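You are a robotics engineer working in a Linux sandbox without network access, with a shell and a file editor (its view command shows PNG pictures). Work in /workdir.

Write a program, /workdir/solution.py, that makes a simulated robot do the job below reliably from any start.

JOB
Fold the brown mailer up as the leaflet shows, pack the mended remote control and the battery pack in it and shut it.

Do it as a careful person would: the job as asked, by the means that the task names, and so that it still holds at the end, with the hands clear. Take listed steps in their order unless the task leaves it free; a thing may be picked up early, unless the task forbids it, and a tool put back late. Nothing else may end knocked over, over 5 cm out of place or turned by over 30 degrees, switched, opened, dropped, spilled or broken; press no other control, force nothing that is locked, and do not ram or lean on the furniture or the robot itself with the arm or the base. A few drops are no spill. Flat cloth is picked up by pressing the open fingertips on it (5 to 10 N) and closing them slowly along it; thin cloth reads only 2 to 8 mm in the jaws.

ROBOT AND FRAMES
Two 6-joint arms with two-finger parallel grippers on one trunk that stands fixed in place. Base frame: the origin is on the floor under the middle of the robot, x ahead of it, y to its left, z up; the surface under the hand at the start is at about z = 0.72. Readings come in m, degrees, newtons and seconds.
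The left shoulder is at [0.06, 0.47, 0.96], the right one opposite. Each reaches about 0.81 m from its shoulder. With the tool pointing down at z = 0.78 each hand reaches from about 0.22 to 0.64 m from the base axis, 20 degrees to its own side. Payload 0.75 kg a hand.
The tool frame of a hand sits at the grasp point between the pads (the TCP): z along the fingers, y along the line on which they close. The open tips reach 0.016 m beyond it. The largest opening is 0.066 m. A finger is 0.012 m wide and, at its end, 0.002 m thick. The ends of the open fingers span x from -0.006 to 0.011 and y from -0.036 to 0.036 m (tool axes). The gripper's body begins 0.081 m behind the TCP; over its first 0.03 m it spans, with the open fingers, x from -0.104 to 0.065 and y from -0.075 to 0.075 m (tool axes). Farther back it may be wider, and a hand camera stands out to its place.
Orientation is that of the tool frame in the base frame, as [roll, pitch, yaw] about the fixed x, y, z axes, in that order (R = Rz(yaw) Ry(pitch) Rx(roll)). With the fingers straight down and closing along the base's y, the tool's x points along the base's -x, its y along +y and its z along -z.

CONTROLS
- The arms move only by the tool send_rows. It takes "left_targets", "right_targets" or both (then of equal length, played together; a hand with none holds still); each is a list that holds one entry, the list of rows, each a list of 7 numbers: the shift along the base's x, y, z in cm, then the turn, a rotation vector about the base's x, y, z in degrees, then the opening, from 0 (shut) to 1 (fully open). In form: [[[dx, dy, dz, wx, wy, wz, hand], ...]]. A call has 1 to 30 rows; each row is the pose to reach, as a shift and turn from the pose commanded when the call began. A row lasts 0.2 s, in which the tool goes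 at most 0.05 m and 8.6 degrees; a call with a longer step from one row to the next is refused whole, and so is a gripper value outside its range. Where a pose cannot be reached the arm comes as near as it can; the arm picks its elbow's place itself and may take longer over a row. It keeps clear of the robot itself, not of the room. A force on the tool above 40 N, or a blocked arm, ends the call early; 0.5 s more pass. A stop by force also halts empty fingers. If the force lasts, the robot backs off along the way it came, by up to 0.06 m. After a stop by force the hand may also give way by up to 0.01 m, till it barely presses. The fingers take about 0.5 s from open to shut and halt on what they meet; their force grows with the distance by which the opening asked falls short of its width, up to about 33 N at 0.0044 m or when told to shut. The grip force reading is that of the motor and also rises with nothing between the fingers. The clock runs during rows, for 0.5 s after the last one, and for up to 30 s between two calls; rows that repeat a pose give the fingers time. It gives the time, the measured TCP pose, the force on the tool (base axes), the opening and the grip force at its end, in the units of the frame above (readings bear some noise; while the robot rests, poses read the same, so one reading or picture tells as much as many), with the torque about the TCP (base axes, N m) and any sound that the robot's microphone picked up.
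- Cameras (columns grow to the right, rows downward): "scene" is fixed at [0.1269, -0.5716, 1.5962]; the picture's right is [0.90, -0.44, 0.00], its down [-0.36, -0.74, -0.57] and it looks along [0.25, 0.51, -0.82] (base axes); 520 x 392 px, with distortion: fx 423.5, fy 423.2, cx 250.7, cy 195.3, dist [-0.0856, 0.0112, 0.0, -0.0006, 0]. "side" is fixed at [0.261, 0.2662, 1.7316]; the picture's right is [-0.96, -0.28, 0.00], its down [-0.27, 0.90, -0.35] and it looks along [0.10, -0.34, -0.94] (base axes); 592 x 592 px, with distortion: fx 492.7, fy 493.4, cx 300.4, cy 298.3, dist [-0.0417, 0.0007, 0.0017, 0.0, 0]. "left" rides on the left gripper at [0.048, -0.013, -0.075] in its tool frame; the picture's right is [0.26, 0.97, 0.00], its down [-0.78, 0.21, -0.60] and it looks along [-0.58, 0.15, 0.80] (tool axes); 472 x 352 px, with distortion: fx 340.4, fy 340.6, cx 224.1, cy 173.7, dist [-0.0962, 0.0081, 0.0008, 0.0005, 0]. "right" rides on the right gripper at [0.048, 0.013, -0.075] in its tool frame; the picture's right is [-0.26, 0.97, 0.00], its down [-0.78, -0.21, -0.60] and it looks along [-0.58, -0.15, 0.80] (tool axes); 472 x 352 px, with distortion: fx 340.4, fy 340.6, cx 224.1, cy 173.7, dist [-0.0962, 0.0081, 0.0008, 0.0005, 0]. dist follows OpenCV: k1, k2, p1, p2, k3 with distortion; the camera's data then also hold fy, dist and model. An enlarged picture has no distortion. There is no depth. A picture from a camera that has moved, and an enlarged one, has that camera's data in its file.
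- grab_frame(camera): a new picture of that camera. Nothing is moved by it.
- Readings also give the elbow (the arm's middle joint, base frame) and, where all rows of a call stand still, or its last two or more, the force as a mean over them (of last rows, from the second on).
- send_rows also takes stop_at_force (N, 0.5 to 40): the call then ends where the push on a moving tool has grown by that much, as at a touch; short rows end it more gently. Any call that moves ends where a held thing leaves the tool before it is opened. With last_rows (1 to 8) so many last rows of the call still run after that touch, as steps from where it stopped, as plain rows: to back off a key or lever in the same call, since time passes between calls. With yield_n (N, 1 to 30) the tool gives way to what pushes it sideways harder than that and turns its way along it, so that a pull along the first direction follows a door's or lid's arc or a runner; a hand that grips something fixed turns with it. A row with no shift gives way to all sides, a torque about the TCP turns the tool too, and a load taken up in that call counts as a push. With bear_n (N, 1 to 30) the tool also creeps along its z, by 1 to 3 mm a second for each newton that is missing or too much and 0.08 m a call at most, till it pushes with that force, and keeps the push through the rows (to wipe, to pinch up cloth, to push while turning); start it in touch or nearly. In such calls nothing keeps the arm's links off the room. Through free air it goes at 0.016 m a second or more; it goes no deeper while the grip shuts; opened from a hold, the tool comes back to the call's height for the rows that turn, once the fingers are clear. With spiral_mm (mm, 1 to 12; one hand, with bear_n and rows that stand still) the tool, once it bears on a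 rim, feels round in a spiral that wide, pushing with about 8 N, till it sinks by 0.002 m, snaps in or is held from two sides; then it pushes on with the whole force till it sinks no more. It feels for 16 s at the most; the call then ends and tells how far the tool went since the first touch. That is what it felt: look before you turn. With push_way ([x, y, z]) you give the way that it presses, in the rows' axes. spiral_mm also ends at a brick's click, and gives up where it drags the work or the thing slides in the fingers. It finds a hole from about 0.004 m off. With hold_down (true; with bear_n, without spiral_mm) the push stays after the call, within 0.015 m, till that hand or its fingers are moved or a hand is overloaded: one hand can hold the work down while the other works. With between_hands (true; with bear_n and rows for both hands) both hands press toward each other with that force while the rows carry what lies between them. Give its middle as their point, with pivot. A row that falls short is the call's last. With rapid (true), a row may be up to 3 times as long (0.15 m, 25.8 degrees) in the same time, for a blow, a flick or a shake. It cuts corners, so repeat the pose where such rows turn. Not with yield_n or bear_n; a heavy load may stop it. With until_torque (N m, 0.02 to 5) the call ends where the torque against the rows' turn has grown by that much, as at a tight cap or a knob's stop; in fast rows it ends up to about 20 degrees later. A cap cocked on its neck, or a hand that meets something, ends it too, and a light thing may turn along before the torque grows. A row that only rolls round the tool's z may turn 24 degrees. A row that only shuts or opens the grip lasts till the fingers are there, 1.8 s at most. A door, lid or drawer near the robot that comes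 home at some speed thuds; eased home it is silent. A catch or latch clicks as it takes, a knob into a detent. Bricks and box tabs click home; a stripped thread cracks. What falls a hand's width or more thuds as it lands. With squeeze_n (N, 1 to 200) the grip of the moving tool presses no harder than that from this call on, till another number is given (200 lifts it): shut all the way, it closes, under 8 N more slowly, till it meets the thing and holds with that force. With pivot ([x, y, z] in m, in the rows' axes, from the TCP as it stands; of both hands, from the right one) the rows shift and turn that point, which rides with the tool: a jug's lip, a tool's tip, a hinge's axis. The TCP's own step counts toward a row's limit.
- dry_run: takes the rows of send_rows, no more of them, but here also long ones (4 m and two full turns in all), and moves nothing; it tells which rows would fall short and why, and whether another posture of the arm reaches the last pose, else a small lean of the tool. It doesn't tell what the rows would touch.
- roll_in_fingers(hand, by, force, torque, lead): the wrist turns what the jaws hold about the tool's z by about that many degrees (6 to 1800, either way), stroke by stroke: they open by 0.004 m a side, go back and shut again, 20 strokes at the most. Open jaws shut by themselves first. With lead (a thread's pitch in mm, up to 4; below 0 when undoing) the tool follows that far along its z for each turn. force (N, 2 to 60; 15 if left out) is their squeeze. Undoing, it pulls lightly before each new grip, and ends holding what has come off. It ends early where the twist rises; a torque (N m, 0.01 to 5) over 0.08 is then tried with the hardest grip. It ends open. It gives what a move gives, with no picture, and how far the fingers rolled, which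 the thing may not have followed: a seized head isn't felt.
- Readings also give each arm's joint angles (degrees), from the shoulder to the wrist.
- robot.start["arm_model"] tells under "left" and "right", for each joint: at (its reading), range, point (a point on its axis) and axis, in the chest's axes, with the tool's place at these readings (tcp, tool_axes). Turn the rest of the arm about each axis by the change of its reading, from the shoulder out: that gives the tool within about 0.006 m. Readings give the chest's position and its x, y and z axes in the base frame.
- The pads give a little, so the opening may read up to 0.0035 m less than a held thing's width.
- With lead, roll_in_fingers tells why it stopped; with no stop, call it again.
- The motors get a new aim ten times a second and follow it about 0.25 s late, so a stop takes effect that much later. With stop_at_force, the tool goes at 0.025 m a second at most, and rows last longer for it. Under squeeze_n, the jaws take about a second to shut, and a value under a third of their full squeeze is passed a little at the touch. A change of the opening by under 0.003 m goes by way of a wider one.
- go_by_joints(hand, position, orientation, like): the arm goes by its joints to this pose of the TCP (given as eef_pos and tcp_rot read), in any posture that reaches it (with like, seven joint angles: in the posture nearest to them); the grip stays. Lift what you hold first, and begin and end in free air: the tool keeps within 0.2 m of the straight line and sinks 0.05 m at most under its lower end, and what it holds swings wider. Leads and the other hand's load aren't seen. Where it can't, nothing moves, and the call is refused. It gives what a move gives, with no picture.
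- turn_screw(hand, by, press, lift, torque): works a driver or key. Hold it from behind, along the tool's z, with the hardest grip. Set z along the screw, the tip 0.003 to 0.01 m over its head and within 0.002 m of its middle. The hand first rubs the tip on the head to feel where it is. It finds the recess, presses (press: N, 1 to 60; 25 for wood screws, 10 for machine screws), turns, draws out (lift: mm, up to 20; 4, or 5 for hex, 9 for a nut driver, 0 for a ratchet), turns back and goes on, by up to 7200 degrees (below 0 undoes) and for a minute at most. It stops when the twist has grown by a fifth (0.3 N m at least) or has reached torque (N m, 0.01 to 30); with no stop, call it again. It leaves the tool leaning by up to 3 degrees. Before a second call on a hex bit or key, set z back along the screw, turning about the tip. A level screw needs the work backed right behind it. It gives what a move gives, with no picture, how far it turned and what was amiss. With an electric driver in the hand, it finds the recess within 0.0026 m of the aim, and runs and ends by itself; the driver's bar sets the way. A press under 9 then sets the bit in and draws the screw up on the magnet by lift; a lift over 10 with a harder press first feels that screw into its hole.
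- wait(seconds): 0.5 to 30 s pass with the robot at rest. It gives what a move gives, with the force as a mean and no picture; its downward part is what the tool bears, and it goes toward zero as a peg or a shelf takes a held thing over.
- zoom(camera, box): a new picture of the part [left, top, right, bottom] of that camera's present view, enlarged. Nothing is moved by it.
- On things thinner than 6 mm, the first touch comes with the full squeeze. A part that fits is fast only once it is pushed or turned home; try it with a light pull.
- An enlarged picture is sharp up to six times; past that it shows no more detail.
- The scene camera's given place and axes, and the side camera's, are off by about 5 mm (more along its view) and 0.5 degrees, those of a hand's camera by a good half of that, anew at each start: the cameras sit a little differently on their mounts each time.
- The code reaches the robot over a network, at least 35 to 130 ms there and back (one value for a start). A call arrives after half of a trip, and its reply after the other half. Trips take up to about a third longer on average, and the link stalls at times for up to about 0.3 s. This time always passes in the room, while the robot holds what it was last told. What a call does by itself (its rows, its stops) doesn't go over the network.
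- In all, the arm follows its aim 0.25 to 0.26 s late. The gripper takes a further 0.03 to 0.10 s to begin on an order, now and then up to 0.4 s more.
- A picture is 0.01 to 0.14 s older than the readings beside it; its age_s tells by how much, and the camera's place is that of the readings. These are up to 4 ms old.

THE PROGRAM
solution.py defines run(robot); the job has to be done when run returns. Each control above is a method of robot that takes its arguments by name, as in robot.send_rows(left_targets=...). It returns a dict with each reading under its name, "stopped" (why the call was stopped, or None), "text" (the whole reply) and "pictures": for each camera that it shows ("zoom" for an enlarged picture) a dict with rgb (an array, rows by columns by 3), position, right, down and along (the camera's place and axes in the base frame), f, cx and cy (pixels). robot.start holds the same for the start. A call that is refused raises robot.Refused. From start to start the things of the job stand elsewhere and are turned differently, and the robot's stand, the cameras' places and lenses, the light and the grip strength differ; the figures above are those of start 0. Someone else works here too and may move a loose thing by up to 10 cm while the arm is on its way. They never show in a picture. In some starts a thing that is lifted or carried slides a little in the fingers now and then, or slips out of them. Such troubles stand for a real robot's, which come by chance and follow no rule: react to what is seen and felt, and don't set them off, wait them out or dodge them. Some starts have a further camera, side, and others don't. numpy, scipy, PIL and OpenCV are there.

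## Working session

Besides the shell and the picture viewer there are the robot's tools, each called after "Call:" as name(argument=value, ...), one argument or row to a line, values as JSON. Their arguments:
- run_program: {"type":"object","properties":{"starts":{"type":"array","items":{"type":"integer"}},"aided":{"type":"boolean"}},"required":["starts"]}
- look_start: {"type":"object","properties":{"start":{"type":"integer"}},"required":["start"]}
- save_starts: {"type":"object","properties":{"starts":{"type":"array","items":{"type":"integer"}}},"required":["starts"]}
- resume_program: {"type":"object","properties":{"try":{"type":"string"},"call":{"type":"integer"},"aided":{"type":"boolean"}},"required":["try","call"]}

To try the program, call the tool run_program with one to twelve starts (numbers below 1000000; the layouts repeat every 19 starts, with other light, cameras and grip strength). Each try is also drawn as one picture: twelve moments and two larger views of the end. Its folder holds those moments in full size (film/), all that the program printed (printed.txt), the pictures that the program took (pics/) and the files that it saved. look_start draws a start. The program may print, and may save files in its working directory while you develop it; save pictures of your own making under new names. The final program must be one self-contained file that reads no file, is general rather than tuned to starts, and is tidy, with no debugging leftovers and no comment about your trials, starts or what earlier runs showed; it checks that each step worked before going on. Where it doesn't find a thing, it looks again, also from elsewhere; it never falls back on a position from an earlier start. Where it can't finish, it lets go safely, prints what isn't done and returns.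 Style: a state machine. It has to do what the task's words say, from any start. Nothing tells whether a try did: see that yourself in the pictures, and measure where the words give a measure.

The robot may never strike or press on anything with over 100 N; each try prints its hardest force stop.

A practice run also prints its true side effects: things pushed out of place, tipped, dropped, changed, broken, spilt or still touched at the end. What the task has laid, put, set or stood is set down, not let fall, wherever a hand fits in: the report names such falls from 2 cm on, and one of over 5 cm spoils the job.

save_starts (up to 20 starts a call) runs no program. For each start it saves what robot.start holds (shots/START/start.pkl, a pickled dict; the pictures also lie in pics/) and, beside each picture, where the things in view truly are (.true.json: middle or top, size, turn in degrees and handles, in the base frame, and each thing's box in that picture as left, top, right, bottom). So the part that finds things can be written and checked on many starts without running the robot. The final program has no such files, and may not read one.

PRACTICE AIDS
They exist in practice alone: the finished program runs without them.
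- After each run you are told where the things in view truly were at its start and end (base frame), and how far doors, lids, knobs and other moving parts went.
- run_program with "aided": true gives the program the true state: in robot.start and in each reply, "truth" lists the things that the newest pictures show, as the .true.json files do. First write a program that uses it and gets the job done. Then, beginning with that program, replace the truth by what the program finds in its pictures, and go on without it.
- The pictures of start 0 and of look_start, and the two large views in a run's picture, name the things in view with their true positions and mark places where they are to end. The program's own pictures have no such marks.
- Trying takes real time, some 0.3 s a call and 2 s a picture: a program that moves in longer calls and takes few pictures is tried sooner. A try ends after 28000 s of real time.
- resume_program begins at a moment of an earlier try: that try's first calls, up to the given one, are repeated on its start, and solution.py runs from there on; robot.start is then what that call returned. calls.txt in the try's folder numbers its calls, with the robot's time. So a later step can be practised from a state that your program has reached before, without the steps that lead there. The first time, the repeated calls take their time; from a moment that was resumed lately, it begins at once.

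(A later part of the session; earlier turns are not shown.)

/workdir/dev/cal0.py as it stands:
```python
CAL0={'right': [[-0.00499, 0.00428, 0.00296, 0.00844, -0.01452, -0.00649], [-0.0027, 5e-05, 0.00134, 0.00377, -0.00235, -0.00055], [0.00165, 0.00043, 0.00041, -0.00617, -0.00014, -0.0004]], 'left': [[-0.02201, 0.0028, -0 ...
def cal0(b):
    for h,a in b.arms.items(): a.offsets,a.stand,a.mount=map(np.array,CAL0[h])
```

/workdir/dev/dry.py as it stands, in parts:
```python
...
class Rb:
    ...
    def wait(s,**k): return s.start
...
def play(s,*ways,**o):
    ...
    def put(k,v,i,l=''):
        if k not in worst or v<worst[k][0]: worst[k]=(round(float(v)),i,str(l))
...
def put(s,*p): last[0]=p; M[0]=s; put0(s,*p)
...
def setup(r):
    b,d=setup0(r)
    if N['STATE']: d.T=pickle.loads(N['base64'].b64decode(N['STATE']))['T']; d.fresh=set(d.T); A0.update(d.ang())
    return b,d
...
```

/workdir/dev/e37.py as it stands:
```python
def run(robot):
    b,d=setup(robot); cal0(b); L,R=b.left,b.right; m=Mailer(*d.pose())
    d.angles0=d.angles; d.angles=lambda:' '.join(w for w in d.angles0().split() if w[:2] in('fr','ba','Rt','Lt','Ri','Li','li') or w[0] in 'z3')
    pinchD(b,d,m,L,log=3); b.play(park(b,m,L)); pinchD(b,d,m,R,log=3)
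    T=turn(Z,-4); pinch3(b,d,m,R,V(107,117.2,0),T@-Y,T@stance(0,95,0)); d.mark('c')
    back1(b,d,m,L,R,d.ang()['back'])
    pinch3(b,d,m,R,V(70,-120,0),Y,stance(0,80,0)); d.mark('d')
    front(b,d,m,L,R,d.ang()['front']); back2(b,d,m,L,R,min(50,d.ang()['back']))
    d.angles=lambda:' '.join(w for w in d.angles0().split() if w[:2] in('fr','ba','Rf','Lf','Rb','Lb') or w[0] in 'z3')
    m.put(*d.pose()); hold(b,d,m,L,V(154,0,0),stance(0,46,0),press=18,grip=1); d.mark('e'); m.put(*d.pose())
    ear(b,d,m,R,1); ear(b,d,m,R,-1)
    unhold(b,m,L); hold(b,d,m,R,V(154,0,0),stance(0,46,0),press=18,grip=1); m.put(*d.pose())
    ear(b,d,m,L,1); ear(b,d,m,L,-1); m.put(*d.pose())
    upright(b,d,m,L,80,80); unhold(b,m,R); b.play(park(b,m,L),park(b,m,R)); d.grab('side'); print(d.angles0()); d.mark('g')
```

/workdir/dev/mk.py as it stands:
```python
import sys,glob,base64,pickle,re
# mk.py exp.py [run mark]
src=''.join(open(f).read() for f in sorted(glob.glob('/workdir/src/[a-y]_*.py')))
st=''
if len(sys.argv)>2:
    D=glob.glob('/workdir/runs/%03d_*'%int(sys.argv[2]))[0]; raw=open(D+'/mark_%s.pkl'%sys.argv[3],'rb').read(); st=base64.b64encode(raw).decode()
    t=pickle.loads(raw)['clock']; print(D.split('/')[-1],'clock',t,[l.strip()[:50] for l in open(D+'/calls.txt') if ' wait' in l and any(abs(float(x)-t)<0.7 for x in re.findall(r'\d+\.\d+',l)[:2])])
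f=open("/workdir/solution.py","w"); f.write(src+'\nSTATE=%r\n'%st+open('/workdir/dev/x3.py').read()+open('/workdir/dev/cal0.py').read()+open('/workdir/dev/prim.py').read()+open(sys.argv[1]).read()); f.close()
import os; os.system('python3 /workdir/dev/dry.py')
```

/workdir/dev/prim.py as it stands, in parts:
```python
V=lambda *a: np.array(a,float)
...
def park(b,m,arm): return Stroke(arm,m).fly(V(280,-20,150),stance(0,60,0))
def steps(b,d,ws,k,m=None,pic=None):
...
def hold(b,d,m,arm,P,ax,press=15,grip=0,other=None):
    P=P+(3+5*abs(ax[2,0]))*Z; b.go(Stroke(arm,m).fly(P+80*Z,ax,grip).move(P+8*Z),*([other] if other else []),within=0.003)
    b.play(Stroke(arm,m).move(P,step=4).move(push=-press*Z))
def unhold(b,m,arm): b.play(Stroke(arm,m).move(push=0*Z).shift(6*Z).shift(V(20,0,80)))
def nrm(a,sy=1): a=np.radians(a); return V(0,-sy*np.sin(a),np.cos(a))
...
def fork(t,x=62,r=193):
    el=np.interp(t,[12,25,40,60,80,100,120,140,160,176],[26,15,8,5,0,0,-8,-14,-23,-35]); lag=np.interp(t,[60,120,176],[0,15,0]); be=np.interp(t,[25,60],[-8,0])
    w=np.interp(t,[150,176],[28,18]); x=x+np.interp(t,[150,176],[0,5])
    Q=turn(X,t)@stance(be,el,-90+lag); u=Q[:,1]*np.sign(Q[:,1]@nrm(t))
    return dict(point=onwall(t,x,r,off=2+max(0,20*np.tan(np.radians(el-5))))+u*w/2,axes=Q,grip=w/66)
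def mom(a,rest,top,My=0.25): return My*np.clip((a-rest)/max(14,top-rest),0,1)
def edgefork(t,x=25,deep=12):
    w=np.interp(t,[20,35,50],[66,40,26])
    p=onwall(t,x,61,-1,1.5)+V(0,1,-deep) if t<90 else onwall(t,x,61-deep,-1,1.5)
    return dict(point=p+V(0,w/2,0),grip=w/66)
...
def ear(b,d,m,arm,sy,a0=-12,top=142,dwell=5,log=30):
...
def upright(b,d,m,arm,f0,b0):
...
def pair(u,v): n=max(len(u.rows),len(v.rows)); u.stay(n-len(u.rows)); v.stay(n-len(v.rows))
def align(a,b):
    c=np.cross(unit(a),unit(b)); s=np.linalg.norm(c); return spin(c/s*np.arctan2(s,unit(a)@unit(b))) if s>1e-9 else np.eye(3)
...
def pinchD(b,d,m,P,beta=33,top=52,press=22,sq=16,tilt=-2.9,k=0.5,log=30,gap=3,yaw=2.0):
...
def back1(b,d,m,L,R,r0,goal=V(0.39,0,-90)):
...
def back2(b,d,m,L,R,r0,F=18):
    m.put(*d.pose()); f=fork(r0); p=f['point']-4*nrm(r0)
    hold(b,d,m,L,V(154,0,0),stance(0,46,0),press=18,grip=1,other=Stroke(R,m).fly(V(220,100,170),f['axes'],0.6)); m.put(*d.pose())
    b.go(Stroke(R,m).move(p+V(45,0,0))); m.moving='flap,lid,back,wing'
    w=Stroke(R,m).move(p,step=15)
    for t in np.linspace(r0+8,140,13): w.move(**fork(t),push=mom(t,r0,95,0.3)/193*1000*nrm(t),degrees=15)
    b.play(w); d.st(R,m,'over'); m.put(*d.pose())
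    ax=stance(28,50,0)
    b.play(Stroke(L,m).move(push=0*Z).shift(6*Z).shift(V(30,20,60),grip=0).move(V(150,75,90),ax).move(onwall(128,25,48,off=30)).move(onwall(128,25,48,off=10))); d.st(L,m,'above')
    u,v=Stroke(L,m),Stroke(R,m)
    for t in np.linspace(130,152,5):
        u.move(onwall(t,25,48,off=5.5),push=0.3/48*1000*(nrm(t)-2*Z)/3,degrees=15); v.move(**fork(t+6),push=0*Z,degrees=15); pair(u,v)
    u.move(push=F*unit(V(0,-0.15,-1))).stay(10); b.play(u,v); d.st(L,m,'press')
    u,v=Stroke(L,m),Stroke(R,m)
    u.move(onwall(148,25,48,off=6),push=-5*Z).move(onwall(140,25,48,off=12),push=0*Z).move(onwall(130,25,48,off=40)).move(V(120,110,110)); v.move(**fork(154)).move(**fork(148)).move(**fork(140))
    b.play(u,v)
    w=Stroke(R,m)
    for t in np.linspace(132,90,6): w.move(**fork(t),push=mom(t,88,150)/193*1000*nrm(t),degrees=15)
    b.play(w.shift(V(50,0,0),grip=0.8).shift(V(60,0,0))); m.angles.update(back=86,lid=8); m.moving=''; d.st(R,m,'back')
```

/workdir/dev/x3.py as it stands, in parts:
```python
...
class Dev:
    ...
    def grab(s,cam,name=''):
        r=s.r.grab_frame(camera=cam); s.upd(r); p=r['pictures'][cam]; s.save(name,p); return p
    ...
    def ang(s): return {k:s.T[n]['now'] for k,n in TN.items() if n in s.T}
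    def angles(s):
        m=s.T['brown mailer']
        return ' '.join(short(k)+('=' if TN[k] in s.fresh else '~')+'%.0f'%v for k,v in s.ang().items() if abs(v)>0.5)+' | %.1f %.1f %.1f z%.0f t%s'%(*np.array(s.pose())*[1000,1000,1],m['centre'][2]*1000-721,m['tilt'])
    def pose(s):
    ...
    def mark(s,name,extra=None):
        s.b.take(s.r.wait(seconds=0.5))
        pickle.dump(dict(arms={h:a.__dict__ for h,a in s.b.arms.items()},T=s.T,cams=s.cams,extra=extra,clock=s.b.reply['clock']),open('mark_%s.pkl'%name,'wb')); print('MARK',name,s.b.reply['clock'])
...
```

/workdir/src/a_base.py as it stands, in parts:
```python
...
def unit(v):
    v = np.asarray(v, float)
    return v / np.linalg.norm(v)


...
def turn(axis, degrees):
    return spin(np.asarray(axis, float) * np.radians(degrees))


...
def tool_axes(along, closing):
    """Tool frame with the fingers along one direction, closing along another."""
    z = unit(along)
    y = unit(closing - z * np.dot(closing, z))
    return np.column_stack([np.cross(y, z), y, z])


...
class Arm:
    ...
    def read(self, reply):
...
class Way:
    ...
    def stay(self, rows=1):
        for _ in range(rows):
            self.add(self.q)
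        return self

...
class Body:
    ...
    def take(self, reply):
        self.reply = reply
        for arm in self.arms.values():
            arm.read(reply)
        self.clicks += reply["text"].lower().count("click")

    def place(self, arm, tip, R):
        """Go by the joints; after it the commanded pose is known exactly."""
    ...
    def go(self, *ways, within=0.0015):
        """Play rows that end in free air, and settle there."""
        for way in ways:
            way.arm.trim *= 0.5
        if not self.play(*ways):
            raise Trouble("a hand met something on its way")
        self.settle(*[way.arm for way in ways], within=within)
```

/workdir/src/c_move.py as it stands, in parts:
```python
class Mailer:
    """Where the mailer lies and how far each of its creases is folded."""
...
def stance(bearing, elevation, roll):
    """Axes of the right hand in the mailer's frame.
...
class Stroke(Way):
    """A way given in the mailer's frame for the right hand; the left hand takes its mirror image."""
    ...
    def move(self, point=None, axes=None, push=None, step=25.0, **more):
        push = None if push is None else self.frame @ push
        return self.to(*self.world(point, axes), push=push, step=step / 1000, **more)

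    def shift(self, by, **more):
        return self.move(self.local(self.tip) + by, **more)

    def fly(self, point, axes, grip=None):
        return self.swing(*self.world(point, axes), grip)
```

```bash
cd /workdir; python3 - <<'E'
s=open('dev/e37.py').read()
s=s.replace("back1(b,d,m,L,R,d.ang()['back'])","b.play(Stroke(R,m).shift(V(90,0,30))); back1(b,d,m,L,R,max(11,d.ang()['back']))").replace("d.ang()['front']);","max(10,d.ang()['front']));").replace("min(50,d.ang()['back'])","np.clip(d.ang()['back'],38,52)")
open('dev/e37.py','w').write(s)
E
python3 dev/mk.py dev/e37.py 22 a
```

```text
line [677, 630] of 29 {'rroom': (6, 3, '[ 26.  64.  67.  96.  45. 134.]'), 'rtable': (5, 3, 'rail')}
line [679, 659] of 29 {'rroom': (5, 2, '[ 22.  65.  61. 105.  64. 104.]')}
line [681, 544, 318] of 9 {'l:Lw': (7, 0, 'fing')}
line [685, 585, 318] of 33 {'lroom': (7, 32, '[ -23.   63.   64.  -69.   75. -151.]')}
line [685, 588] of 12 {'l:lid': (3, 11, 'fing'), 'l:Lw': (3, 11, 'fing')}
line [685, 589] of 8 {'lroom': (7, 0, '[ -23.   63.   64.  -69.   75. -151.]')}
dry ok, about 215 s
022_start0 clock 16.3 ['12 16.3 s wait']
```

Call:
resume_program(
  try="022_start0",
  call=12,
  aided=true,
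)

```text
start 0: the program crashed; ended at 145 s after 62 calls; force stops 0; side effects: post box left side is still touched; post box left roll is still touched; picture: runs/056_start0/film.png
truly, at the start (base frame, m): brown mailer middle [0.339, 0.045, 0.721], turned -97.0 degrees; mended remote control middle [0.27, -0.321, 0.728], turned -86.0 degrees; brown mailer inside top [0.343, 0.044, 0.723], turned -97.0 degrees; battery pack middle [0.475, -0.362, 0.728], turned -88.0 degrees; brown mailer back wall middle [0.428, 0.034, 0.721], turned to -0.0 degrees (shut 90.0, open 0.0); brown mailer front wall middle [0.25, 0.055, 0.721], turned to 0.0 degrees (shut 90.0, open 0.0); brown mailer left outer wall middle [0.354, 0.173, 0.721], turned to -0.0 degrees (shut 90.0, open 0.0); brown mailer right outer wall middle [0.324, -0.083, 0.721], turned to -0.0 degrees (shut 90.0, open 0.0); brown mailer left back ear middle [0.441, 0.155, 0.721], turned to 0.0 degrees (shut 90.0, open 0.0); brown mailer right back ear middle [0.412, -0.086, 0.721], turned to 0.0 degrees (shut 90.0, open 0.0); brown mailer left front ear middle [0.265, 0.175, 0.721], turned to -0.0 degrees (shut 90.0, open 0.0); brown mailer left wall top middle [0.358, 0.206, 0.721], turned to 0.0 degrees (shut 90.0, open 0.0); brown mailer right front ear middle [0.237, -0.065, 0.721], turned to -0.0 degrees (shut 90.0, open 0.0); brown mailer lid middle [0.515, 0.024, 0.721], turned to -0.0 degrees (shut 90.0, open 0.0); brown mailer right wall top middle [0.32, -0.117, 0.721], turned to 0.0 degrees (shut 90.0, open 0.0); brown mailer right inner wall middle [0.316, -0.15, 0.721], turned to 0.0 degrees (shut 90.0, open 0.0)
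truly, at the end (base frame, m): brown mailer middle [0.434, 0.001, 0.722], turned -86.0 degrees; mended remote control middle [0.27, -0.321, 0.728], turned -86.0 degrees; brown mailer inside top [0.438, 0.001, 0.723], turned -86.0 degrees; battery pack middle [0.475, -0.362, 0.728], turned -88.0 degrees; brown mailer left wall top middle [0.424, 0.163, 0.722], turned to 12.3 degrees (shut 90.0, open 0.0); brown mailer left inner wall middle [0.422, 0.196, 0.729], turned to -0.8 degrees (shut 90.0, open 0.0); brown mailer left outer wall middle [0.426, 0.129, 0.721], turned to -0.2 degrees (shut 90.0, open 0.0); brown mailer left front ear middle [0.35, 0.117, 0.745], turned to 0.3 degrees (shut 90.0, open 0.0); brown mailer left back ear middle [0.515, 0.127, 0.722], turned to 0.3 degrees (shut 90.0, open 0.0); brown mailer front wall middle [0.357, -0.004, 0.746], turned to 52.8 degrees (shut 90.0, open 0.0); brown mailer back wall middle [0.524, 0.006, 0.722], turned to -0.1 degrees (shut 90.0, open 0.0); brown mailer left lid wing middle [0.606, 0.121, 0.722], turned to 0.2 degrees (shut 90.0, open 0.0); brown mailer right inner wall middle [0.446, -0.194, 0.73], turned to -0.7 degrees (shut 90.0, open 0.0); brown mailer right back ear middle [0.53, -0.115, 0.722], turned to 0.5 degrees (shut 90.0, open 0.0); brown mailer right wall top middle [0.444, -0.162, 0.722], turned to 13.7 degrees (shut 90.0, open 0.0); brown mailer right outer wall middle [0.442, -0.128, 0.722], turned to 0.0 degrees (shut 90.0, open 0.0)
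truly, parts that move: brown mailer back wall turns from 90 (shut) to 0 (open) degrees: -0 at the start, -0.1 to 0.5 on the way, -0.1 at the end; brown mailer front wall turns from 90 (shut) to 0 (open) degrees: 0 at the start, 0 to 107 on the way, 52.8 at the end; brown mailer left outer wall turns from 90 (shut) to 0 (open) degrees: -0 at the start, -0.2 to 0.5 on the way, -0.2 at the end; brown mailer right outer wall turns from 90 (shut) to 0 (open) degrees: -0 at the start, -0.1 to 0.4 on the way, 0 at the end; brown mailer left back ear turns from 90 (shut) to 0 (open) degrees: 0 at the start, 0 to 0.3 on the way, 0.3 at the end; brown mailer right back ear turns from 90 (shut) to 0 (open) degrees: 0 at the start, 0 to 0.5 on the way, 0.5 at the end; brown mailer left front ear turns from 90 (shut) to 0 (open) degrees: -0 at the start, -0 to 0.3 on the way, 0.3 at the end; brown mailer left wall top turns from 90 (shut) to 0 (open) degrees: 0 at the start, 0 to 38.3 on the way, 12.3 at the end
.9 z1
       [59.8] Rt=4 Ri=2 Lt=12 Li=-1 317.6 z0
       [59.4] Rt=10 Ri=8 Lt=12 Li=-1 317.1 z0
       [58.2] Rt=25 Ri=12 Lt=12 Li=-1 317.1 z0
       [48.9] Rt=14 Ri=-1 Lt=12 Li=-1 317.1 z1
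pinchD False Rt=14 Ri=-1 Lt=12 Li=-1 319.4 z1
   P op65.4 z2.3 te0.2 Rt=14 Ri=-1 Lt=12 Li=-1 319.4 z1
   S op61.8 z2.2 te0.4 Rt=14 Ri=-1 Lt=12 Li=-1 321.4 z1
       [50.6] Rt=14 Ri=-1 Lt=12 Li=-1 324.6 3.2 z1
   off op65.9 z84.2 te-0.2 Rt=14 Ri=-1 Lt=12 Li=-1 324.1 3.0 z0
MARK c 69.9
up r tip [ 60.6 137.1 177.5] miss [-0.3 -2.  -0.2] F [ 1.8 -3.6  2.6] op 28.1 | Rt=14 Ri=-1 Lt=12 Li~-1 324.2 z0
back1 Rt=14 Ri=-1 Lt=12 Li=-1 380.3 z0
   P op65.7 z3.7 te-0.0 Rt=14 Ri=-1 Lt=12 Li=-1 380.3 z0
   S op60.8 z3.4 te0.3 Rt=14 Ri=-1 Lt=12 Li=-1 379.5 z1
       [56.9] front=44 Rt=14 Ri=-1 Lt=12 Li=-1 376.9 z0
   off op66.0 z89.0 te-0.2 front=17 Rt=14 Ri=-1 Lt=12 Li=-1 378.2 z1
MARK d 115.6
112 r tip [ 24.7 -28.8  45.2] miss [-0.3  0.2 -2.3] F [ 1.1 -5.   4.8] op 26.5 | front=107 Rt=14 Ri=-1 Lt=12 Li=-1 383.9 z0
112 r tip [ 31.2 -20.5  42. ] miss [ 6.2  8.6 -5.5] F [ 2.5 -2.9  2.2] op 25.8 | front=71 Rt=14 Ri=-1 Lt=12 Li=-1 z1
press r tip [41.5  1.9 10.6] miss [ 16.5   6.2 -16.7] F [-0.7 -0.9  0.4] op 25.8 | front=74 Rt=14 Ri=-1 Lt=12 Li=-1 z0
front front=53 Rt=14 Ri=-1 Lt=12 Li=-1 z1
Traceback (most recent call last):
  File "solution.py", line 679, in run
    front(b,d,m,L,R,max(10,d.ang()['front'])); back2(b,d,m,L,R,np.clip(d.ang()['back'],38,52))
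                                               ~~~~~^^^^^^^^^^^^^^^^^^^^^^^^^^^^^^^^^^^^^^^^^^
  File "solution.py", line 656, in back2
    b.go(Stroke(R,m).move(p+V(45,0,0))); m.moving='flap,lid,back,wing'
         ~~~~~~~~~~~~~~~~^^^^^^^^^^^^^
  File "solution.py", line 419, in move
    return self.to(*self.world(point, axes), push=push, step=step / 1000, **more)
           ~~~~~~~^^^^^^^^^^^^^^^^^^^^^^^^^^^^^^^^^^^^^^^^^^^^^^^^^^^^^^^^^^^^^^^
  File "solution.py", line 215, in to
    self.add(self.arm.joints_for(self.tip + (tip - self.tip) * s, spin(about * s) @ self.R))
    ~~~~~~~~^^^^^^^^^^^^^^^^^^^^^^^^^^^^^^^^^^^^^^^^^^^^^^^^^^^^^^^^^^^^^^^^^^^^^^^^^^^^^^^^
  File "solution.py", line 199, in add
    raise Trouble("the %s arm cannot reach there" % self.arm.name)
<run_path>.Trouble: the right arm cannot reach there
```

```bash
cd /workdir; head -12 runs/056_start0/printed.txt
```

```text
       [55.8] Lt=4 Li=2 320.0 z1
       [55.5] Lt=9 Li=7 318.5 z1
       [54.6] Lt=22 Li=13 318.4 z0
       [52.2] Lt=38 Li=14 318.3 z0
pinchD True Lt=12 Li=-1 321.9 z1
       [59.8] Rt=4 Ri=2 Lt=12 Li=-1 317.6 z0
       [59.4] Rt=10 Ri=8 Lt=12 Li=-1 317.1 z0
       [58.2] Rt=25 Ri=12 Lt=12 Li=-1 317.1 z0
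       [48.9] Rt=14 Ri=-1 Lt=12 Li=-1 317.1 z1
pinchD False Rt=14 Ri=-1 Lt=12 Li=-1 319.4 z1
   P op65.4 z2.3 te0.2 Rt=14 Ri=-1 Lt=12 Li=-1 319.4 z1
   S op61.8 z2.2 te0.4 Rt=14 Ri=-1 Lt=12 Li=-1 321.4 z1
```

```bash
cd /workdir
cat >> dev/prim.py <<'E'
def pinch(b,d,m,P,kind,press=21,sq=14,tilt=-2.5,log=30,top=46):
    m.put(*d.pose())
    if kind=='side':
        be=np.radians(33); n=V(-np.sin(be),np.cos(be),0); A=V(154,-4.7,3); ax=tool_axes(-Z,n); wd=V(n[1],-n[0],0)
        if ax[:,0]@wd>0: ax=ax@np.diag([-1,-1,1])
        H,axis,corner,k,yaw,top=V(159.4,0,1.5),-Y,5*wd,0.5,2.0,top+4; sq+=2
    elif kind=='back':
        T=turn(Z,-4); n=T@-Y; ax=T@stance(0,95,0); A=V(107,117.2,3)+63.5*n; H,axis,corner,k,yaw=V(0,59,1.5),X,0*X,1,0
    else:
        n=Y; ax=stance(0,80,0); A=V(70,-120,3)+63.5*n; H,axis,corner,k,yaw=V(0,-59,1.5),-X,0*X,1,0
    T0=turn(np.cross(-n,Z),tilt); c=T0@n; ax=T0@ax
    def pose(t,half):
        B0=A-c*(2*half+3)+corner; B=H+turn(axis,t)@(B0-H); T=turn(axis,k*t); At=A+5*abs((T@ax)[2,0])*Z; T=align(T@(B0-A),B-A-(At-A)*(k<1))@T
        T=turn(T@Z,yaw*np.interp(t,[0,6,35,50],[0,1,1,0.3]))@T
        return At-T@c*(half+1-(np.linalg.norm(B0-A)-np.linalg.norm(B-A))/2),T@ax
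    p,Q=pose(0,33)
    b.go(Stroke(P,m).fly(p+40*Z,Q,1).move(p+7*Z),within=0.0007)
    b.play(Stroke(P,m).move(p,step=4).move(push=-press*Z))
    b.play(Stroke(P,m).move(*pose(0,31),grip=60/66).stay().move(*pose(0,30),grip=45/66).stay(2),squeeze_n=sq); o0=P.opening*1000; ok=o0>54; ops=[o0]
    if ok:
        u=Stroke(P,m)
        for a in np.r_[1.5,3.5,6,9,np.arange(14,top+1,6)]: u.move(*pose(a,o0/2),degrees=8)
        steps(b,d,[u],log); ok=P.opening*1000>o0-7
    else: top=0
    o1=P.opening*1000; p,Q=pose(top,o0/2)
    b.play(Stroke(P,m).move(p-Q[:,1]*np.sign(Q[:,1]@n)*(33-o1/2),Q,grip=1,push=-4*Z).stay().move(push=0*Z).shift(8*Z-3*n).shift(50*Z-10*n-10*X*(kind=='side')),squeeze_n=200); print('pinch',kind,ok,'%.1f %.1f'%(o0,o1),d.angles())
    if P.lost: b.place(P,*P.pose())
    return ok
def front(b,d,m,L,R,r0,F=18):
    m.put(*d.pose()); ax=stance(0,58,0); p=edgefork(r0)['point']-6*Y; p[2]=max(p[2],8); m.moving='front'; HA=stance(15,58,30)
    hold(b,d,m,L,V(22,0,0),HA,press=16,other=Stroke(R,m).fly(p+V(60,0,60),ax,1)); m.put(*d.pose())
    b.go(Stroke(R,m).move(p))
    def stroke(w,angles,r0,top):
        for t in angles:
            a=np.radians(t); w.move(**edgefork(t),push=mom(t,r0,top,0.3)/55*1000*nrm(t,-1)+3*max(0,np.cos(a))*V(0,np.cos(a),-np.sin(a)))
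        return w
    w=stroke(Stroke(R,m).move(**edgefork(r0),push=3*Y),np.linspace(r0+5,100,12),r0,45)
    stroke(w,(85,70,55),48,100); w.move(edgefork(48)['point']-4*Y,push=0*Z); b.play(w)
    H=V(18,28,5.5); b.play(Stroke(L,m).move(push=0*Z).shift(8*Z).move(H+8*Z).stay().move(H,step=4).move(push=-15*Z))
    b.play(stroke(Stroke(R,m),np.linspace(48,150,13),48,100).move(push=F*unit(V(0,0.3,-1))).stay(10)); d.st(R,m,150)
    w=stroke(Stroke(R,m),np.linspace(144,90,6),88,150)
    b.play(w.shift(-10*Y,push=0*Z).shift(V(20,0,50)).shift(V(80,0,30))); m.angles['front']=86; m.moving=''
    b.play(Stroke(L,m).move(push=0*Z).shift(6*Z).shift(V(20,0,80)).move(V(156,0,120))); print('front',d.angles())
E
python3 - <<'E'
s=open('/workdir/dev/e37.py').read()
a=s.index("    pinchD(b,d,m,L"); z=s.index("    front(b,d,m")
s=s[:a]+'''    def tries(P,kind):
        for k in range(3):
            if pinch(b,d,m,P,kind,log=4): return
    tries(L,'side'); b.play(park(b,m,L)); tries(R,'side'); tries(R,'back'); b.play(Stroke(R,m).shift(V(90,0,30))); d.mark('c')
    back1(b,d,m,L,R,max(11,d.ang()['back']))
    tries(R,'front'); d.mark('d')
'''+s[z:]
open('/workdir/dev/e37.py','w').write(s)
E
python3 dev/mk.py dev/e37.py 22 a
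```

```text
line [722, 630] of 29 {'rroom': (6, 3, '[ 26.  64.  67.  96.  45. 134.]'), 'rtable': (5, 3, 'rail')}
line [724, 659] of 29 {'rroom': (5, 2, '[ 22.  65.  61. 105.  64. 104.]')}
line [726, 544, 318] of 9 {'l:Lw': (7, 0, 'fing')}
line [730, 585, 318] of 33 {'lroom': (7, 32, '[ -23.   63.   64.  -69.   75. -151.]')}
line [730, 588] of 12 {'l:lid': (3, 11, 'fing'), 'l:Lw': (3, 11, 'fing')}
line [730, 589] of 8 {'lroom': (7, 0, '[ -23.   63.   64.  -69.   75. -151.]')}
dry ok, about 255 s
022_start0 clock 16.3 ['12 16.3 s wait']
```

Call:
resume_program(
  try="022_start0",
  call=12,
  aided=true,
)

```text
start 0: the program crashed; ended at 322 s after 148 calls; force stops 0; side effects: post box right side is still touched; post box right roll is still touched; picture: runs/057_start0/film.png
truly, at the start (base frame, m): brown mailer middle [0.339, 0.045, 0.721], turned -97.0 degrees; mended remote control middle [0.27, -0.321, 0.728], turned -86.0 degrees; brown mailer inside top [0.343, 0.044, 0.723], turned -97.0 degrees; battery pack middle [0.475, -0.362, 0.728], turned -88.0 degrees; brown mailer back wall middle [0.428, 0.034, 0.721], turned to -0.0 degrees (shut 90.0, open 0.0); brown mailer front wall middle [0.25, 0.055, 0.721], turned to 0.0 degrees (shut 90.0, open 0.0); brown mailer left outer wall middle [0.354, 0.173, 0.721], turned to -0.0 degrees (shut 90.0, open 0.0); brown mailer right outer wall middle [0.324, -0.083, 0.721], turned to -0.0 degrees (shut 90.0, open 0.0); brown mailer left back ear middle [0.441, 0.155, 0.721], turned to 0.0 degrees (shut 90.0, open 0.0); brown mailer right back ear middle [0.412, -0.086, 0.721], turned to 0.0 degrees (shut 90.0, open 0.0); brown mailer left front ear middle [0.265, 0.175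, 0.721], turned to -0.0 degrees (shut 90.0, open 0.0); brown mailer left wall top middle [0.358, 0.206, 0.721], turned to 0.0 degrees (shut 90.0, open 0.0); brown mailer right front ear middle [0.237, -0.065, 0.721], turned to -0.0 degrees (shut 90.0, open 0.0); brown mailer lid middle [0.515, 0.024, 0.721], turned to -0.0 degrees (shut 90.0, open 0.0); brown mailer right wall top middle [0.32, -0.117, 0.721], turned to 0.0 degrees (shut 90.0, open 0.0); brown mailer right inner wall middle [0.316, -0.15, 0.721], turned to 0.0 degrees (shut 90.0, open 0.0)
truly, at the end (base frame, m): brown mailer middle [0.397, -0.014, 0.722], turned -98.0 degrees; mended remote control middle [0.27, -0.321, 0.728], turned -86.0 degrees; brown mailer inside top [0.401, -0.015, 0.723], turned -98.0 degrees; battery pack middle [0.475, -0.362, 0.728], turned -88.0 degrees; brown mailer right wall top middle [0.373, -0.175, 0.722], turned to 14.2 degrees (shut 90.0, open 0.0); brown mailer right inner wall middle [0.368, -0.207, 0.73], turned to -0.2 degrees (shut 90.0, open 0.0); brown mailer right outer wall middle [0.378, -0.142, 0.721], turned to -0.3 degrees (shut 90.0, open 0.0); brown mailer right front ear middle [0.33, -0.113, 0.758], turned to 61.8 degrees (shut 90.0, open 0.0); brown mailer right back ear middle [0.428, -0.136, 0.753], turned to 36.7 degrees (shut 90.0, open 0.0); brown mailer left front ear middle [0.361, 0.086, 0.76], turned to 92.9 degrees (shut 90.0, open 0.0); brown mailer front wall middle [0.324, -0.003, 0.748], turned to 62.4 degrees (shut 90.0, open 0.0); brown mailer right lid wing middle [0.452, -0.133, 0.84], turned to -1.1 degrees (shut 90.0, open 0.0); brown mailer left lid wing middle [0.483, 0.084, 0.84], turned to -0.1 degrees (shut 90.0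, open 0.0); brown mailer lid middle [0.468, -0.024, 0.839], turned to 6.8 degrees (shut 90.0, open 0.0); brown mailer left back ear middle [0.461, 0.094, 0.753], turned to 36.6 degrees (shut 90.0, open 0.0); brown mailer left outer wall middle [0.415, 0.114, 0.722], turned to 0.1 degrees (shut 90.0, open 0.0)
truly, parts that move: brown mailer back wall turns from 90 (shut) to 0 (open) degrees: -0 at the start, -0 to 145.8 on the way, 80.5 at the end; brown mailer front wall turns from 90 (shut) to 0 (open) degrees: 0 at the start, 0 to 145 on the way, 62.4 at the end; brown mailer left outer wall turns from 90 (shut) to 0 (open) degrees: -0 at the start, -0.3 to 0.9 on the way, 0.1 at the end; brown mailer right outer wall turns from 90 (shut) to 0 (open) degrees: -0 at the start, -0.3 to 2.2 on the way, -0.3 at the end; brown mailer left back ear turns from 90 (shut) to 0 (open) degrees: 0 at the start, -20.1 to 46.5 on the way, 36.6 at the end; brown mailer right back ear turns from 90 (shut) to 0 (open) degrees: 0 at the start, -6.8 to 45.5 on the way, 36.7 at the end; brown mailer left front ear turns from 90 (shut) to 0 (open) degrees: -0 at the start, -24.8 to 172 on the way, 92.9 at the end; brown mailer left wall top turns from 90 (shut) to 0 (open) degrees: 0 at the start, 0 to 55.1 on the way, 17.4 at the end
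1.1  3.  -0.2] F [-1.2  3.9 -3.3] op 53.0 | front~73 back=83 lid=8 Rt=18 Lt=20 377.2 z0
MARK e 253.9
  0 r tip [106.9  70.5  10.6] miss [42.1 42.7 -2.4] F [29.5 -2.9 15.2] op 0.0 | front~73 back=80 Rfe=-8 Rbe=46 Lfe=-8 Lbe=-7 382.7 z1
ear r tip [148.   21.9  25.9] miss [ 1.   0.2 -2.1] F [-1.5  2.  -4.1] op 0.0 | front~73 back~80 Rfe=-8 Rbe=37 Lfe=-8 Lbe=-7 377.6 z1
  0 r tip [ 63.8 -31.6  11.9] miss [-1.  -3.8 -1.1] F [ 2.9 -0.5  2.9] op 0.0 | front=56 back=81 Rfe=119 Rbe=37 Lfe=-7 Lbe=-7 376.1 z1
ear r tip [147.4 -21.7  27.3] miss [ 0.4  0.  -0.7] F [-2.2  1.6 -2.8] op 0.0 | front~56 back~81 Rfe=62 Rbe=37 Lfe=-7 Lbe=-7 376.2 z1
  0 l tip [109.   68.   15.8] miss [44.2 40.2  2.8] F [25.5 -5.1 15.8] op 0.3 | front~56 back=81 Rfe=62 Rbe=37 Lfe=-7 Lbe=46 384.2 z1
ear l tip [146.   22.6  27.5] miss [-1.1  0.9 -0.5] F [-1.7  3.9 -3.9] op 0.3 | front~56 back~81 Rfe=62 Rbe=37 Lfe=-7 Lbe=37 379.9 z1
  0 l tip [ 51.7 -33.2  15.7] miss [-13.1  -5.4   2.7] F [ 2.3 -0.5  2.5] op 0.3 | front=61 back~81 Rfe=62 Rbe=37 Lfe=172 Lbe=37 396.3 z1
ear l tip [138.  -21.1  29.7] miss [-9.   0.6  1.7] F [-0.8  2.4 -3.6] op 0.3 | front~61 back~81 Rfe=62 Rbe=37 Lfe=93 Lbe=37 396.3 z1
front in l tip [ 27.6 -35.6  48.4] miss [ 2.6  5.7 -2. ] F [ 2.9 -2.8  0.2] op 29.8 | front=62 back=80 Rfe=62 Rbe=37 Lfe=93 Lbe=37 396.5 z1
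front off l tip [ 50.8 -58.5 106. ] miss [ 0.8 -0.1 -2.5] F [-3.1  2.9 -1.7] op 36.0 | front=62 back~80 Rfe=62 Rbe=37 Lfe=93 Lbe=37 396.6 z1
Traceback (most recent call last):
  File "solution.py", line 730, in run
    upright(b,d,m,L,80,80); unhold(b,m,R); b.play(park(b,m,L),park(b,m,R)); d.grab('side'); print(d.angles0()); d.mark('g')
    ~~~~~~~^^^^^^^^^^^^^^^
  File "solution.py", line 585, in upright
    b.go(Stroke(arm,m).move(V(170,-10,110)).fly(V(200,110,75),ax,0).move(p+V(50,22,15)).move(p),within=0.002)
         ~~~~~~~~~~~~~~~~~~~~~~~~~~~~~~~~~~~~~~^^^^^^^^^^^^^^^^^^^^
  File "solution.py", line 425, in fly
    return self.swing(*self.world(point, axes), grip)
           ~~~~~~~~~~^^^^^^^^^^^^^^^^^^^^^^^^^^^^^^^^
  File "solution.py", line 241, in swing
    self.add(q)
    ~~~~~~~~^^^
  File "solution.py", line 199, in add
    raise Trouble("the %s arm cannot reach there" % self.arm.name)
<run_path>.Trouble: the left arm cannot reach there
```

```bash
cd /workdir; head -32 runs/057_start0/printed.txt | cut -c1-140
```

```text
       [58.9] Lt=6 Li=4 318.3 z0
       [57.0] Lt=24 Li=12 317.9 z0
       [45.5] Lt=15 Li=-1 317.7 z1
pinch side False 59.0 45.5 Lt=15 Li=-1 319.3 3.0 z1
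       [60.4] Lt=22 Li=2 315.1 3.9 z0
       [58.6] Lt=39 Li=8 312.3 z1
       [56.5] Lt=55 Li=10 312.2 z1
pinch side True 61.3 56.5 Lt=23 313.9 z1
       [60.6] Rt=6 Ri=4 Lt=23 309.3 z0
       [58.7] Rt=21 Ri=13 Lt=23 309.3 z0
       [45.4] Rt=12 Ri=-1 Lt=23 308.7 z1
pinch side False 60.7 45.4 Rt=12 Ri=-1 Lt=23 307.5 z1
       [60.9] Rt=18 Ri=1 Lt=23 303.1 z0
       [56.1] Rt=34 Ri=10 Lt=23 301.2 z0
       [49.4] Rt=47 Ri=13 Lt=23 301.2 z1
pinch side False 62.0 49.4 Rt=18 Ri=-1 Lt=23 303.6 z1
       [60.8] Rt=21 Ri=2 Lt=23 300.4 z0
       [53.0] Rt=35 Ri=10 Lt=23 z1
       [46.7] Rt=46 Ri=16 Lt=23 300.2 z1
pinch side False 62.1 46.7 Rt=19 Lt=23 304.1 z1
       [61.3] back=8 Rt=19 Lt=23 307.1 z1
       [55.7] back=24 Rt=19 Lt=23 309.6 z1
       [43.6] back=5 Rt=19 Lt=23 310.2 z2
pinch back False 61.4 43.6 back=5 Rt=19 Lt=23 308.7 z1
       [60.2] back=13 Rt=19 Lt=23 312.9 z1
       [53.7] back=32 Rt=19 Lt=23 312.9 z2
       [53.4] back=43 Rt=19 Lt=23 312.7 z4
pinch back False 60.7 53.4 back=11 lid=-1 Rt=19 Lt=23 312.0 z1
       [56.8] back=16 lid=-1 Rt=19 Lt=23 317.0 z1
       [53.8] back=35 lid=-1 Rt=19 Lt=23 320.1 z4
       [53.6] back=46 lid=-1 Rt=19 Lt=23 320.8 z4
pinch back False 61.7 53.6 back=12 lid=-1 Rt=19 Lt=23 320.0 z1
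```

```bash
cd /workdir; sed -n 33,52p runs/057_start0/printed.txt | cut -c1-190; grep -v send_rows runs/057_start0/calls.txt | tail
```

```text
MARK c 144.0
up r tip [ 60.2 137.9 177.1] miss [-0.7 -1.2 -0.5] F [ 2.4 -1.7  2.9] op 28.0 | back=60 lid=4 Rt=19 Lt~23 320.0 z0
back1 back~38 lid~3 Rt=19 Lt=22 382.5 z0
       [58.9] front=8 back~38 lid~3 Rt=19 Lt=22 379.4 z0
       [58.5] front=29 back=37 lid~3 Rt=19 Lt=22 379.2 z0
       [58.4] front=40 back=37 lid~3 Rt=19 Lt=22 379.2 z0
pinch front True 59.0 58.4 front=14 back~37 lid~3 Rt=19 Lt=22 382.8 z0
MARK d 189.9
150 r tip [21.3 -5.9 28.4] miss [-3.7 -1.6  1.1] F [-4.8 -5.2 13.9] op 26.1 | front=145 back=35 Rt=19 Lt=22 391.2 z0
front front=79 back~35 Rt=19 Lt=22 391.1 z0
over r tip [ 66.3 -98.1 117.4] miss [ 1.  -0.2 -1. ] F [-0.8  1.6  2.5] op 27.8 | front=79 back~35 lid=9 Rt~19 Lt=20 391.1 z1
above l tip [23.5 36.4 44.6] miss [-1.5 -0.9 -0.9] F [-4.4  7.1 -2.6] op 0.2 | front=79 back=135 lid=8 Rt~19 Lt=20 389.7 z2
press l tip [28.7 19.9 28. ] miss [ 3.7  0.7 -0.9] F [-6.1  8.5 14.8] op 0.2 | front=74 back=146 lid=17 Rt~19 Lt=20 385.0 z0
back r tip [170.9  50.1 196.1] miss [-1.1  3.  -0.2] F [-1.2  3.9 -3.3] op 53.0 | front~73 back=83 lid=8 Rt=18 Lt=20 377.2 z0
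MARK e 253.9
  0 r tip [106.9  70.5  10.6] miss [42.1 42.7 -2.4] F [29.5 -2.9 15.2] op 0.0 | front~73 back=80 Rfe=-8 Rbe=46 Lfe=-8 Lbe=-7 382.7 z1
ear r tip [148.   21.9  25.9] miss [ 1.   0.2 -2.1] F [-1.5  2.  -4.1] op 0.0 | front~73 back~80 Rfe=-8 Rbe=37 Lfe=-8 Lbe=-7 377.6 z1
  0 r tip [ 63.8 -31.6  11.9] miss [-1.  -3.8 -1.1] F [ 2.9 -0.5  2.9] op 0.0 | front=56 back=81 Rfe=119 Rbe=37 Lfe=-7 Lbe=-7 376.1 z1
ear r tip [147.4 -21.7  27.3] miss [ 0.4  0.  -0.7] F [-2.2  1.6 -2.8] op 0.0 | front~56 back~81 Rfe=62 Rbe=37 Lfe=-7 Lbe=-7 376.2 z1
  0 l tip [109.   68.   15.8] miss [44.2 40.2  2.8] F [25.5 -5.1 15.8] op 0.3 | front~56 back=81 Rfe=62 Rbe=37 Lfe=-7 Lbe=46 384.2 z1
1 1.7 s go_by_joints
2 2.8 s go_by_joints
3 2.9 s grab_frame
12 16.5 s wait
93 144.0 s wait
112 189.9 s wait
136 253.9 s wait
```

View /workdir/runs/057_start0/film.png

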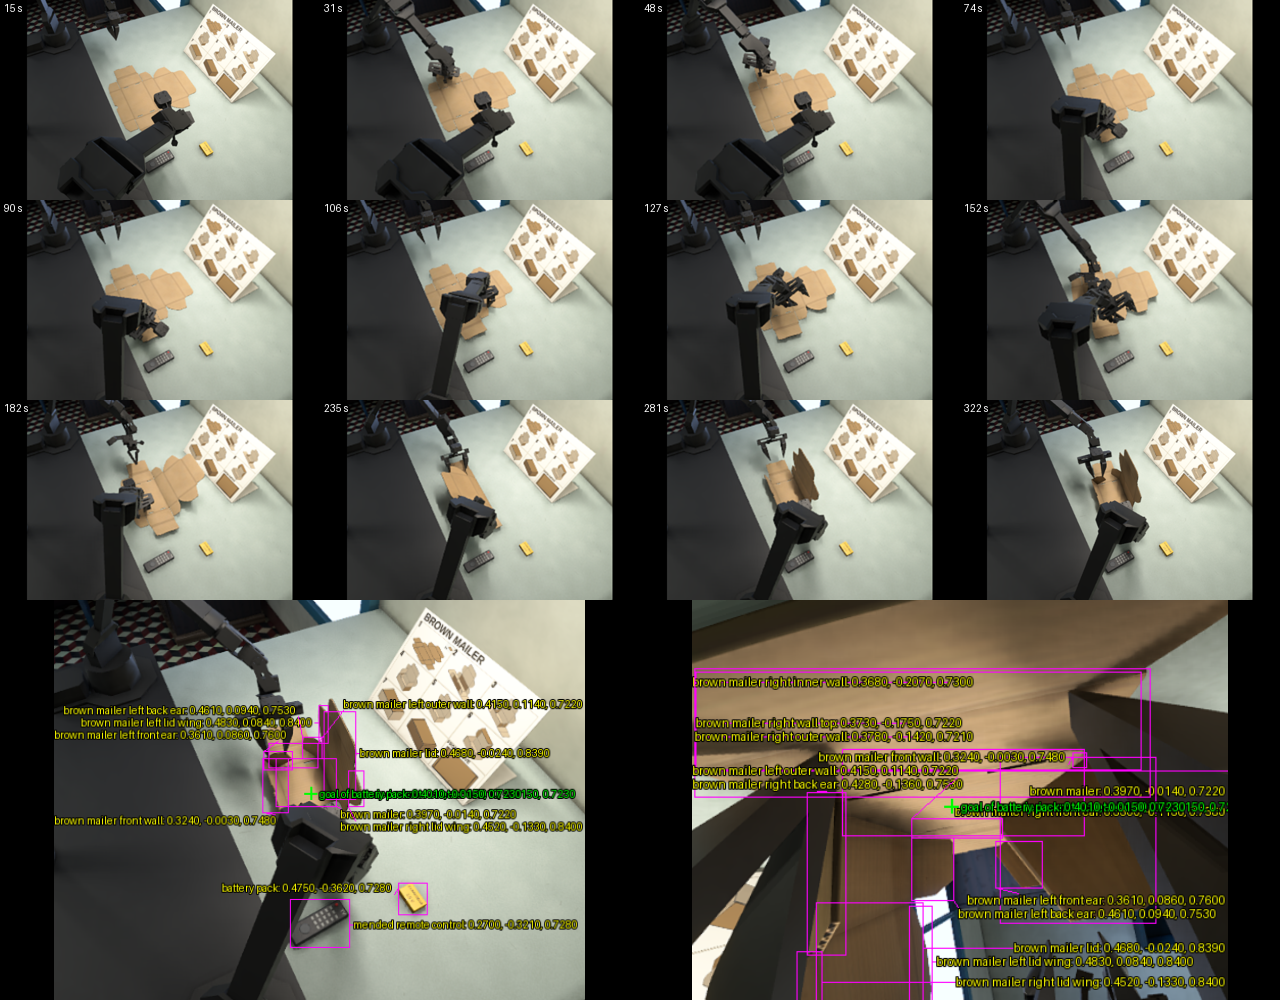

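```bash
cd /workdir
python3 - <<'E'
s=open('/workdir/dev/prim.py').read()
s=s.replace("def pinch(b,d,m,P,kind,press=21,sq=14","def pinch(b,d,m,P,kind,press=24,sq=14")
s=s.replace("0.5,2.0,top+4; sq+=2","0.5,2.0,top+4")
old=s[s.index("        u=Stroke(P,m)\n        for a in np.r_[1.5,3.5,6,9,np.arange(14,top+1,6)]"):s.index("    else: top=0")]
new='''        for angles,f in (((1.5,3.5,6,9,14,20,26),13 if kind=='side' else 10),(np.linspace(32,top,4),9 if kind=='side' else 8)):
            u=Stroke(P,m)
            for a in angles: u.move(*pose(a,o0/2),degrees=8)
            b.play(u,squeeze_n=f); print('    %.1f'%(P.opening*1000),d.angles())
        ok=P.opening*1000>o0-8
'''
s=s.replace(old,new)
s=s.replace("move(push=F*unit(V(0,0.3,-1))).stay(10)); d.st(R,m,150)","move(push=F*unit(V(0,0.15,-1))).stay(2)); b.take(b.robot.wait(seconds=9)); d.st(R,m,150)")
s=s.replace("u.move(push=F*unit(V(0,-0.15,-1))).stay(10); b.play(u,v);","u.move(push=F*unit(V(0,-0.05,-1))).stay(2); b.play(u,v); b.take(b.robot.wait(seconds=9));")
s=s.replace("v.move(**fork(t+6),push=0*Z,degrees=15); pair(u,v)","v.move(**fork(min(t+6,151)),push=0*Z,degrees=15); pair(u,v)").replace("v.move(**fork(154)).move(**fork(148)).move(**fork(140))","v.move(**fork(150)).move(**fork(146)).move(**fork(140))")
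open('/workdir/dev/prim.py','w').write(s)
E
cat > dev/e37.py <<'E'
def tries(b,d,m,P,kind,key):
    for k in range(3):
        if pinch(b,d,m,P,kind) or d.ang()[key]>9: return
def run(robot):
    b,d=setup(robot); cal0(b); L,R=b.left,b.right; m=Mailer(*d.pose())
    d.angles0=d.angles; d.angles=lambda:' '.join(w for w in d.angles0().split() if w[:2] in('fr','ba','Rt','Lt','Ri','Li','li') or w[0] in 'z3')
    tries(b,d,m,R,'back','back'); b.play(Stroke(R,m).shift(V(90,0,30)))
    back1(b,d,m,L,R,max(11,d.ang()['back']),goal=V(0.385,0,-90))
    tries(b,d,m,R,'front','front'); d.mark('d')
    front(b,d,m,L,R,max(10,d.ang()['front'])); back2(b,d,m,L,R,np.clip(d.ang()['back'],38,52))
    A=d.angles; d.angles=lambda:' '.join(w for w in d.angles0().split() if w[:2] in('fr','ba','Rf','Lf','Rb','Lb') or w[0] in 'z3')
    m.put(*d.pose()); hold(b,d,m,L,V(154,0,0),stance(0,46,0),press=18,grip=1); d.mark('e'); m.put(*d.pose())
    ear(b,d,m,R,1); ear(b,d,m,R,-1)
    unhold(b,m,L); hold(b,d,m,R,V(154,0,0),stance(0,46,0),press=18,grip=1); m.put(*d.pose())
    ear(b,d,m,L,1); ear(b,d,m,L,-1); m.put(*d.pose())
    upright(b,d,m,L,80,80); unhold(b,m,R); b.play(park(b,m,L),park(b,m,R)); d.grab('side'); print(d.angles0()); d.mark('g'); d.angles=A
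    tries(b,d,m,R,'side',('top',1)); b.play(park(b,m,R)); tries(b,d,m,L,'side',('top',-1)); b.play(park(b,m,L)); d.grab('side'); print(d.angles0()); d.mark('h')
E
python3 dev/mk.py dev/e37.py 22 a
```

```text
line [724, 630] of 29 {'rroom': (6, 3, '[ 26.  64.  67.  96.  45. 134.]'), 'rtable': (5, 3, 'rail')}
line [726, 659] of 29 {'rroom': (6, 2, '[ 22.  64.  63. 106.  64. 103.]')}
line [728, 544, 318] of 9 {'l:Lw': (7, 0, 'fing')}
line [732, 588] of 12 {'l:lid': (3, 11, 'fing'), 'l:Lw': (3, 11, 'fing')}
dry ok, about 253 s
022_start0 clock 16.3 ['12 16.3 s wait']
```

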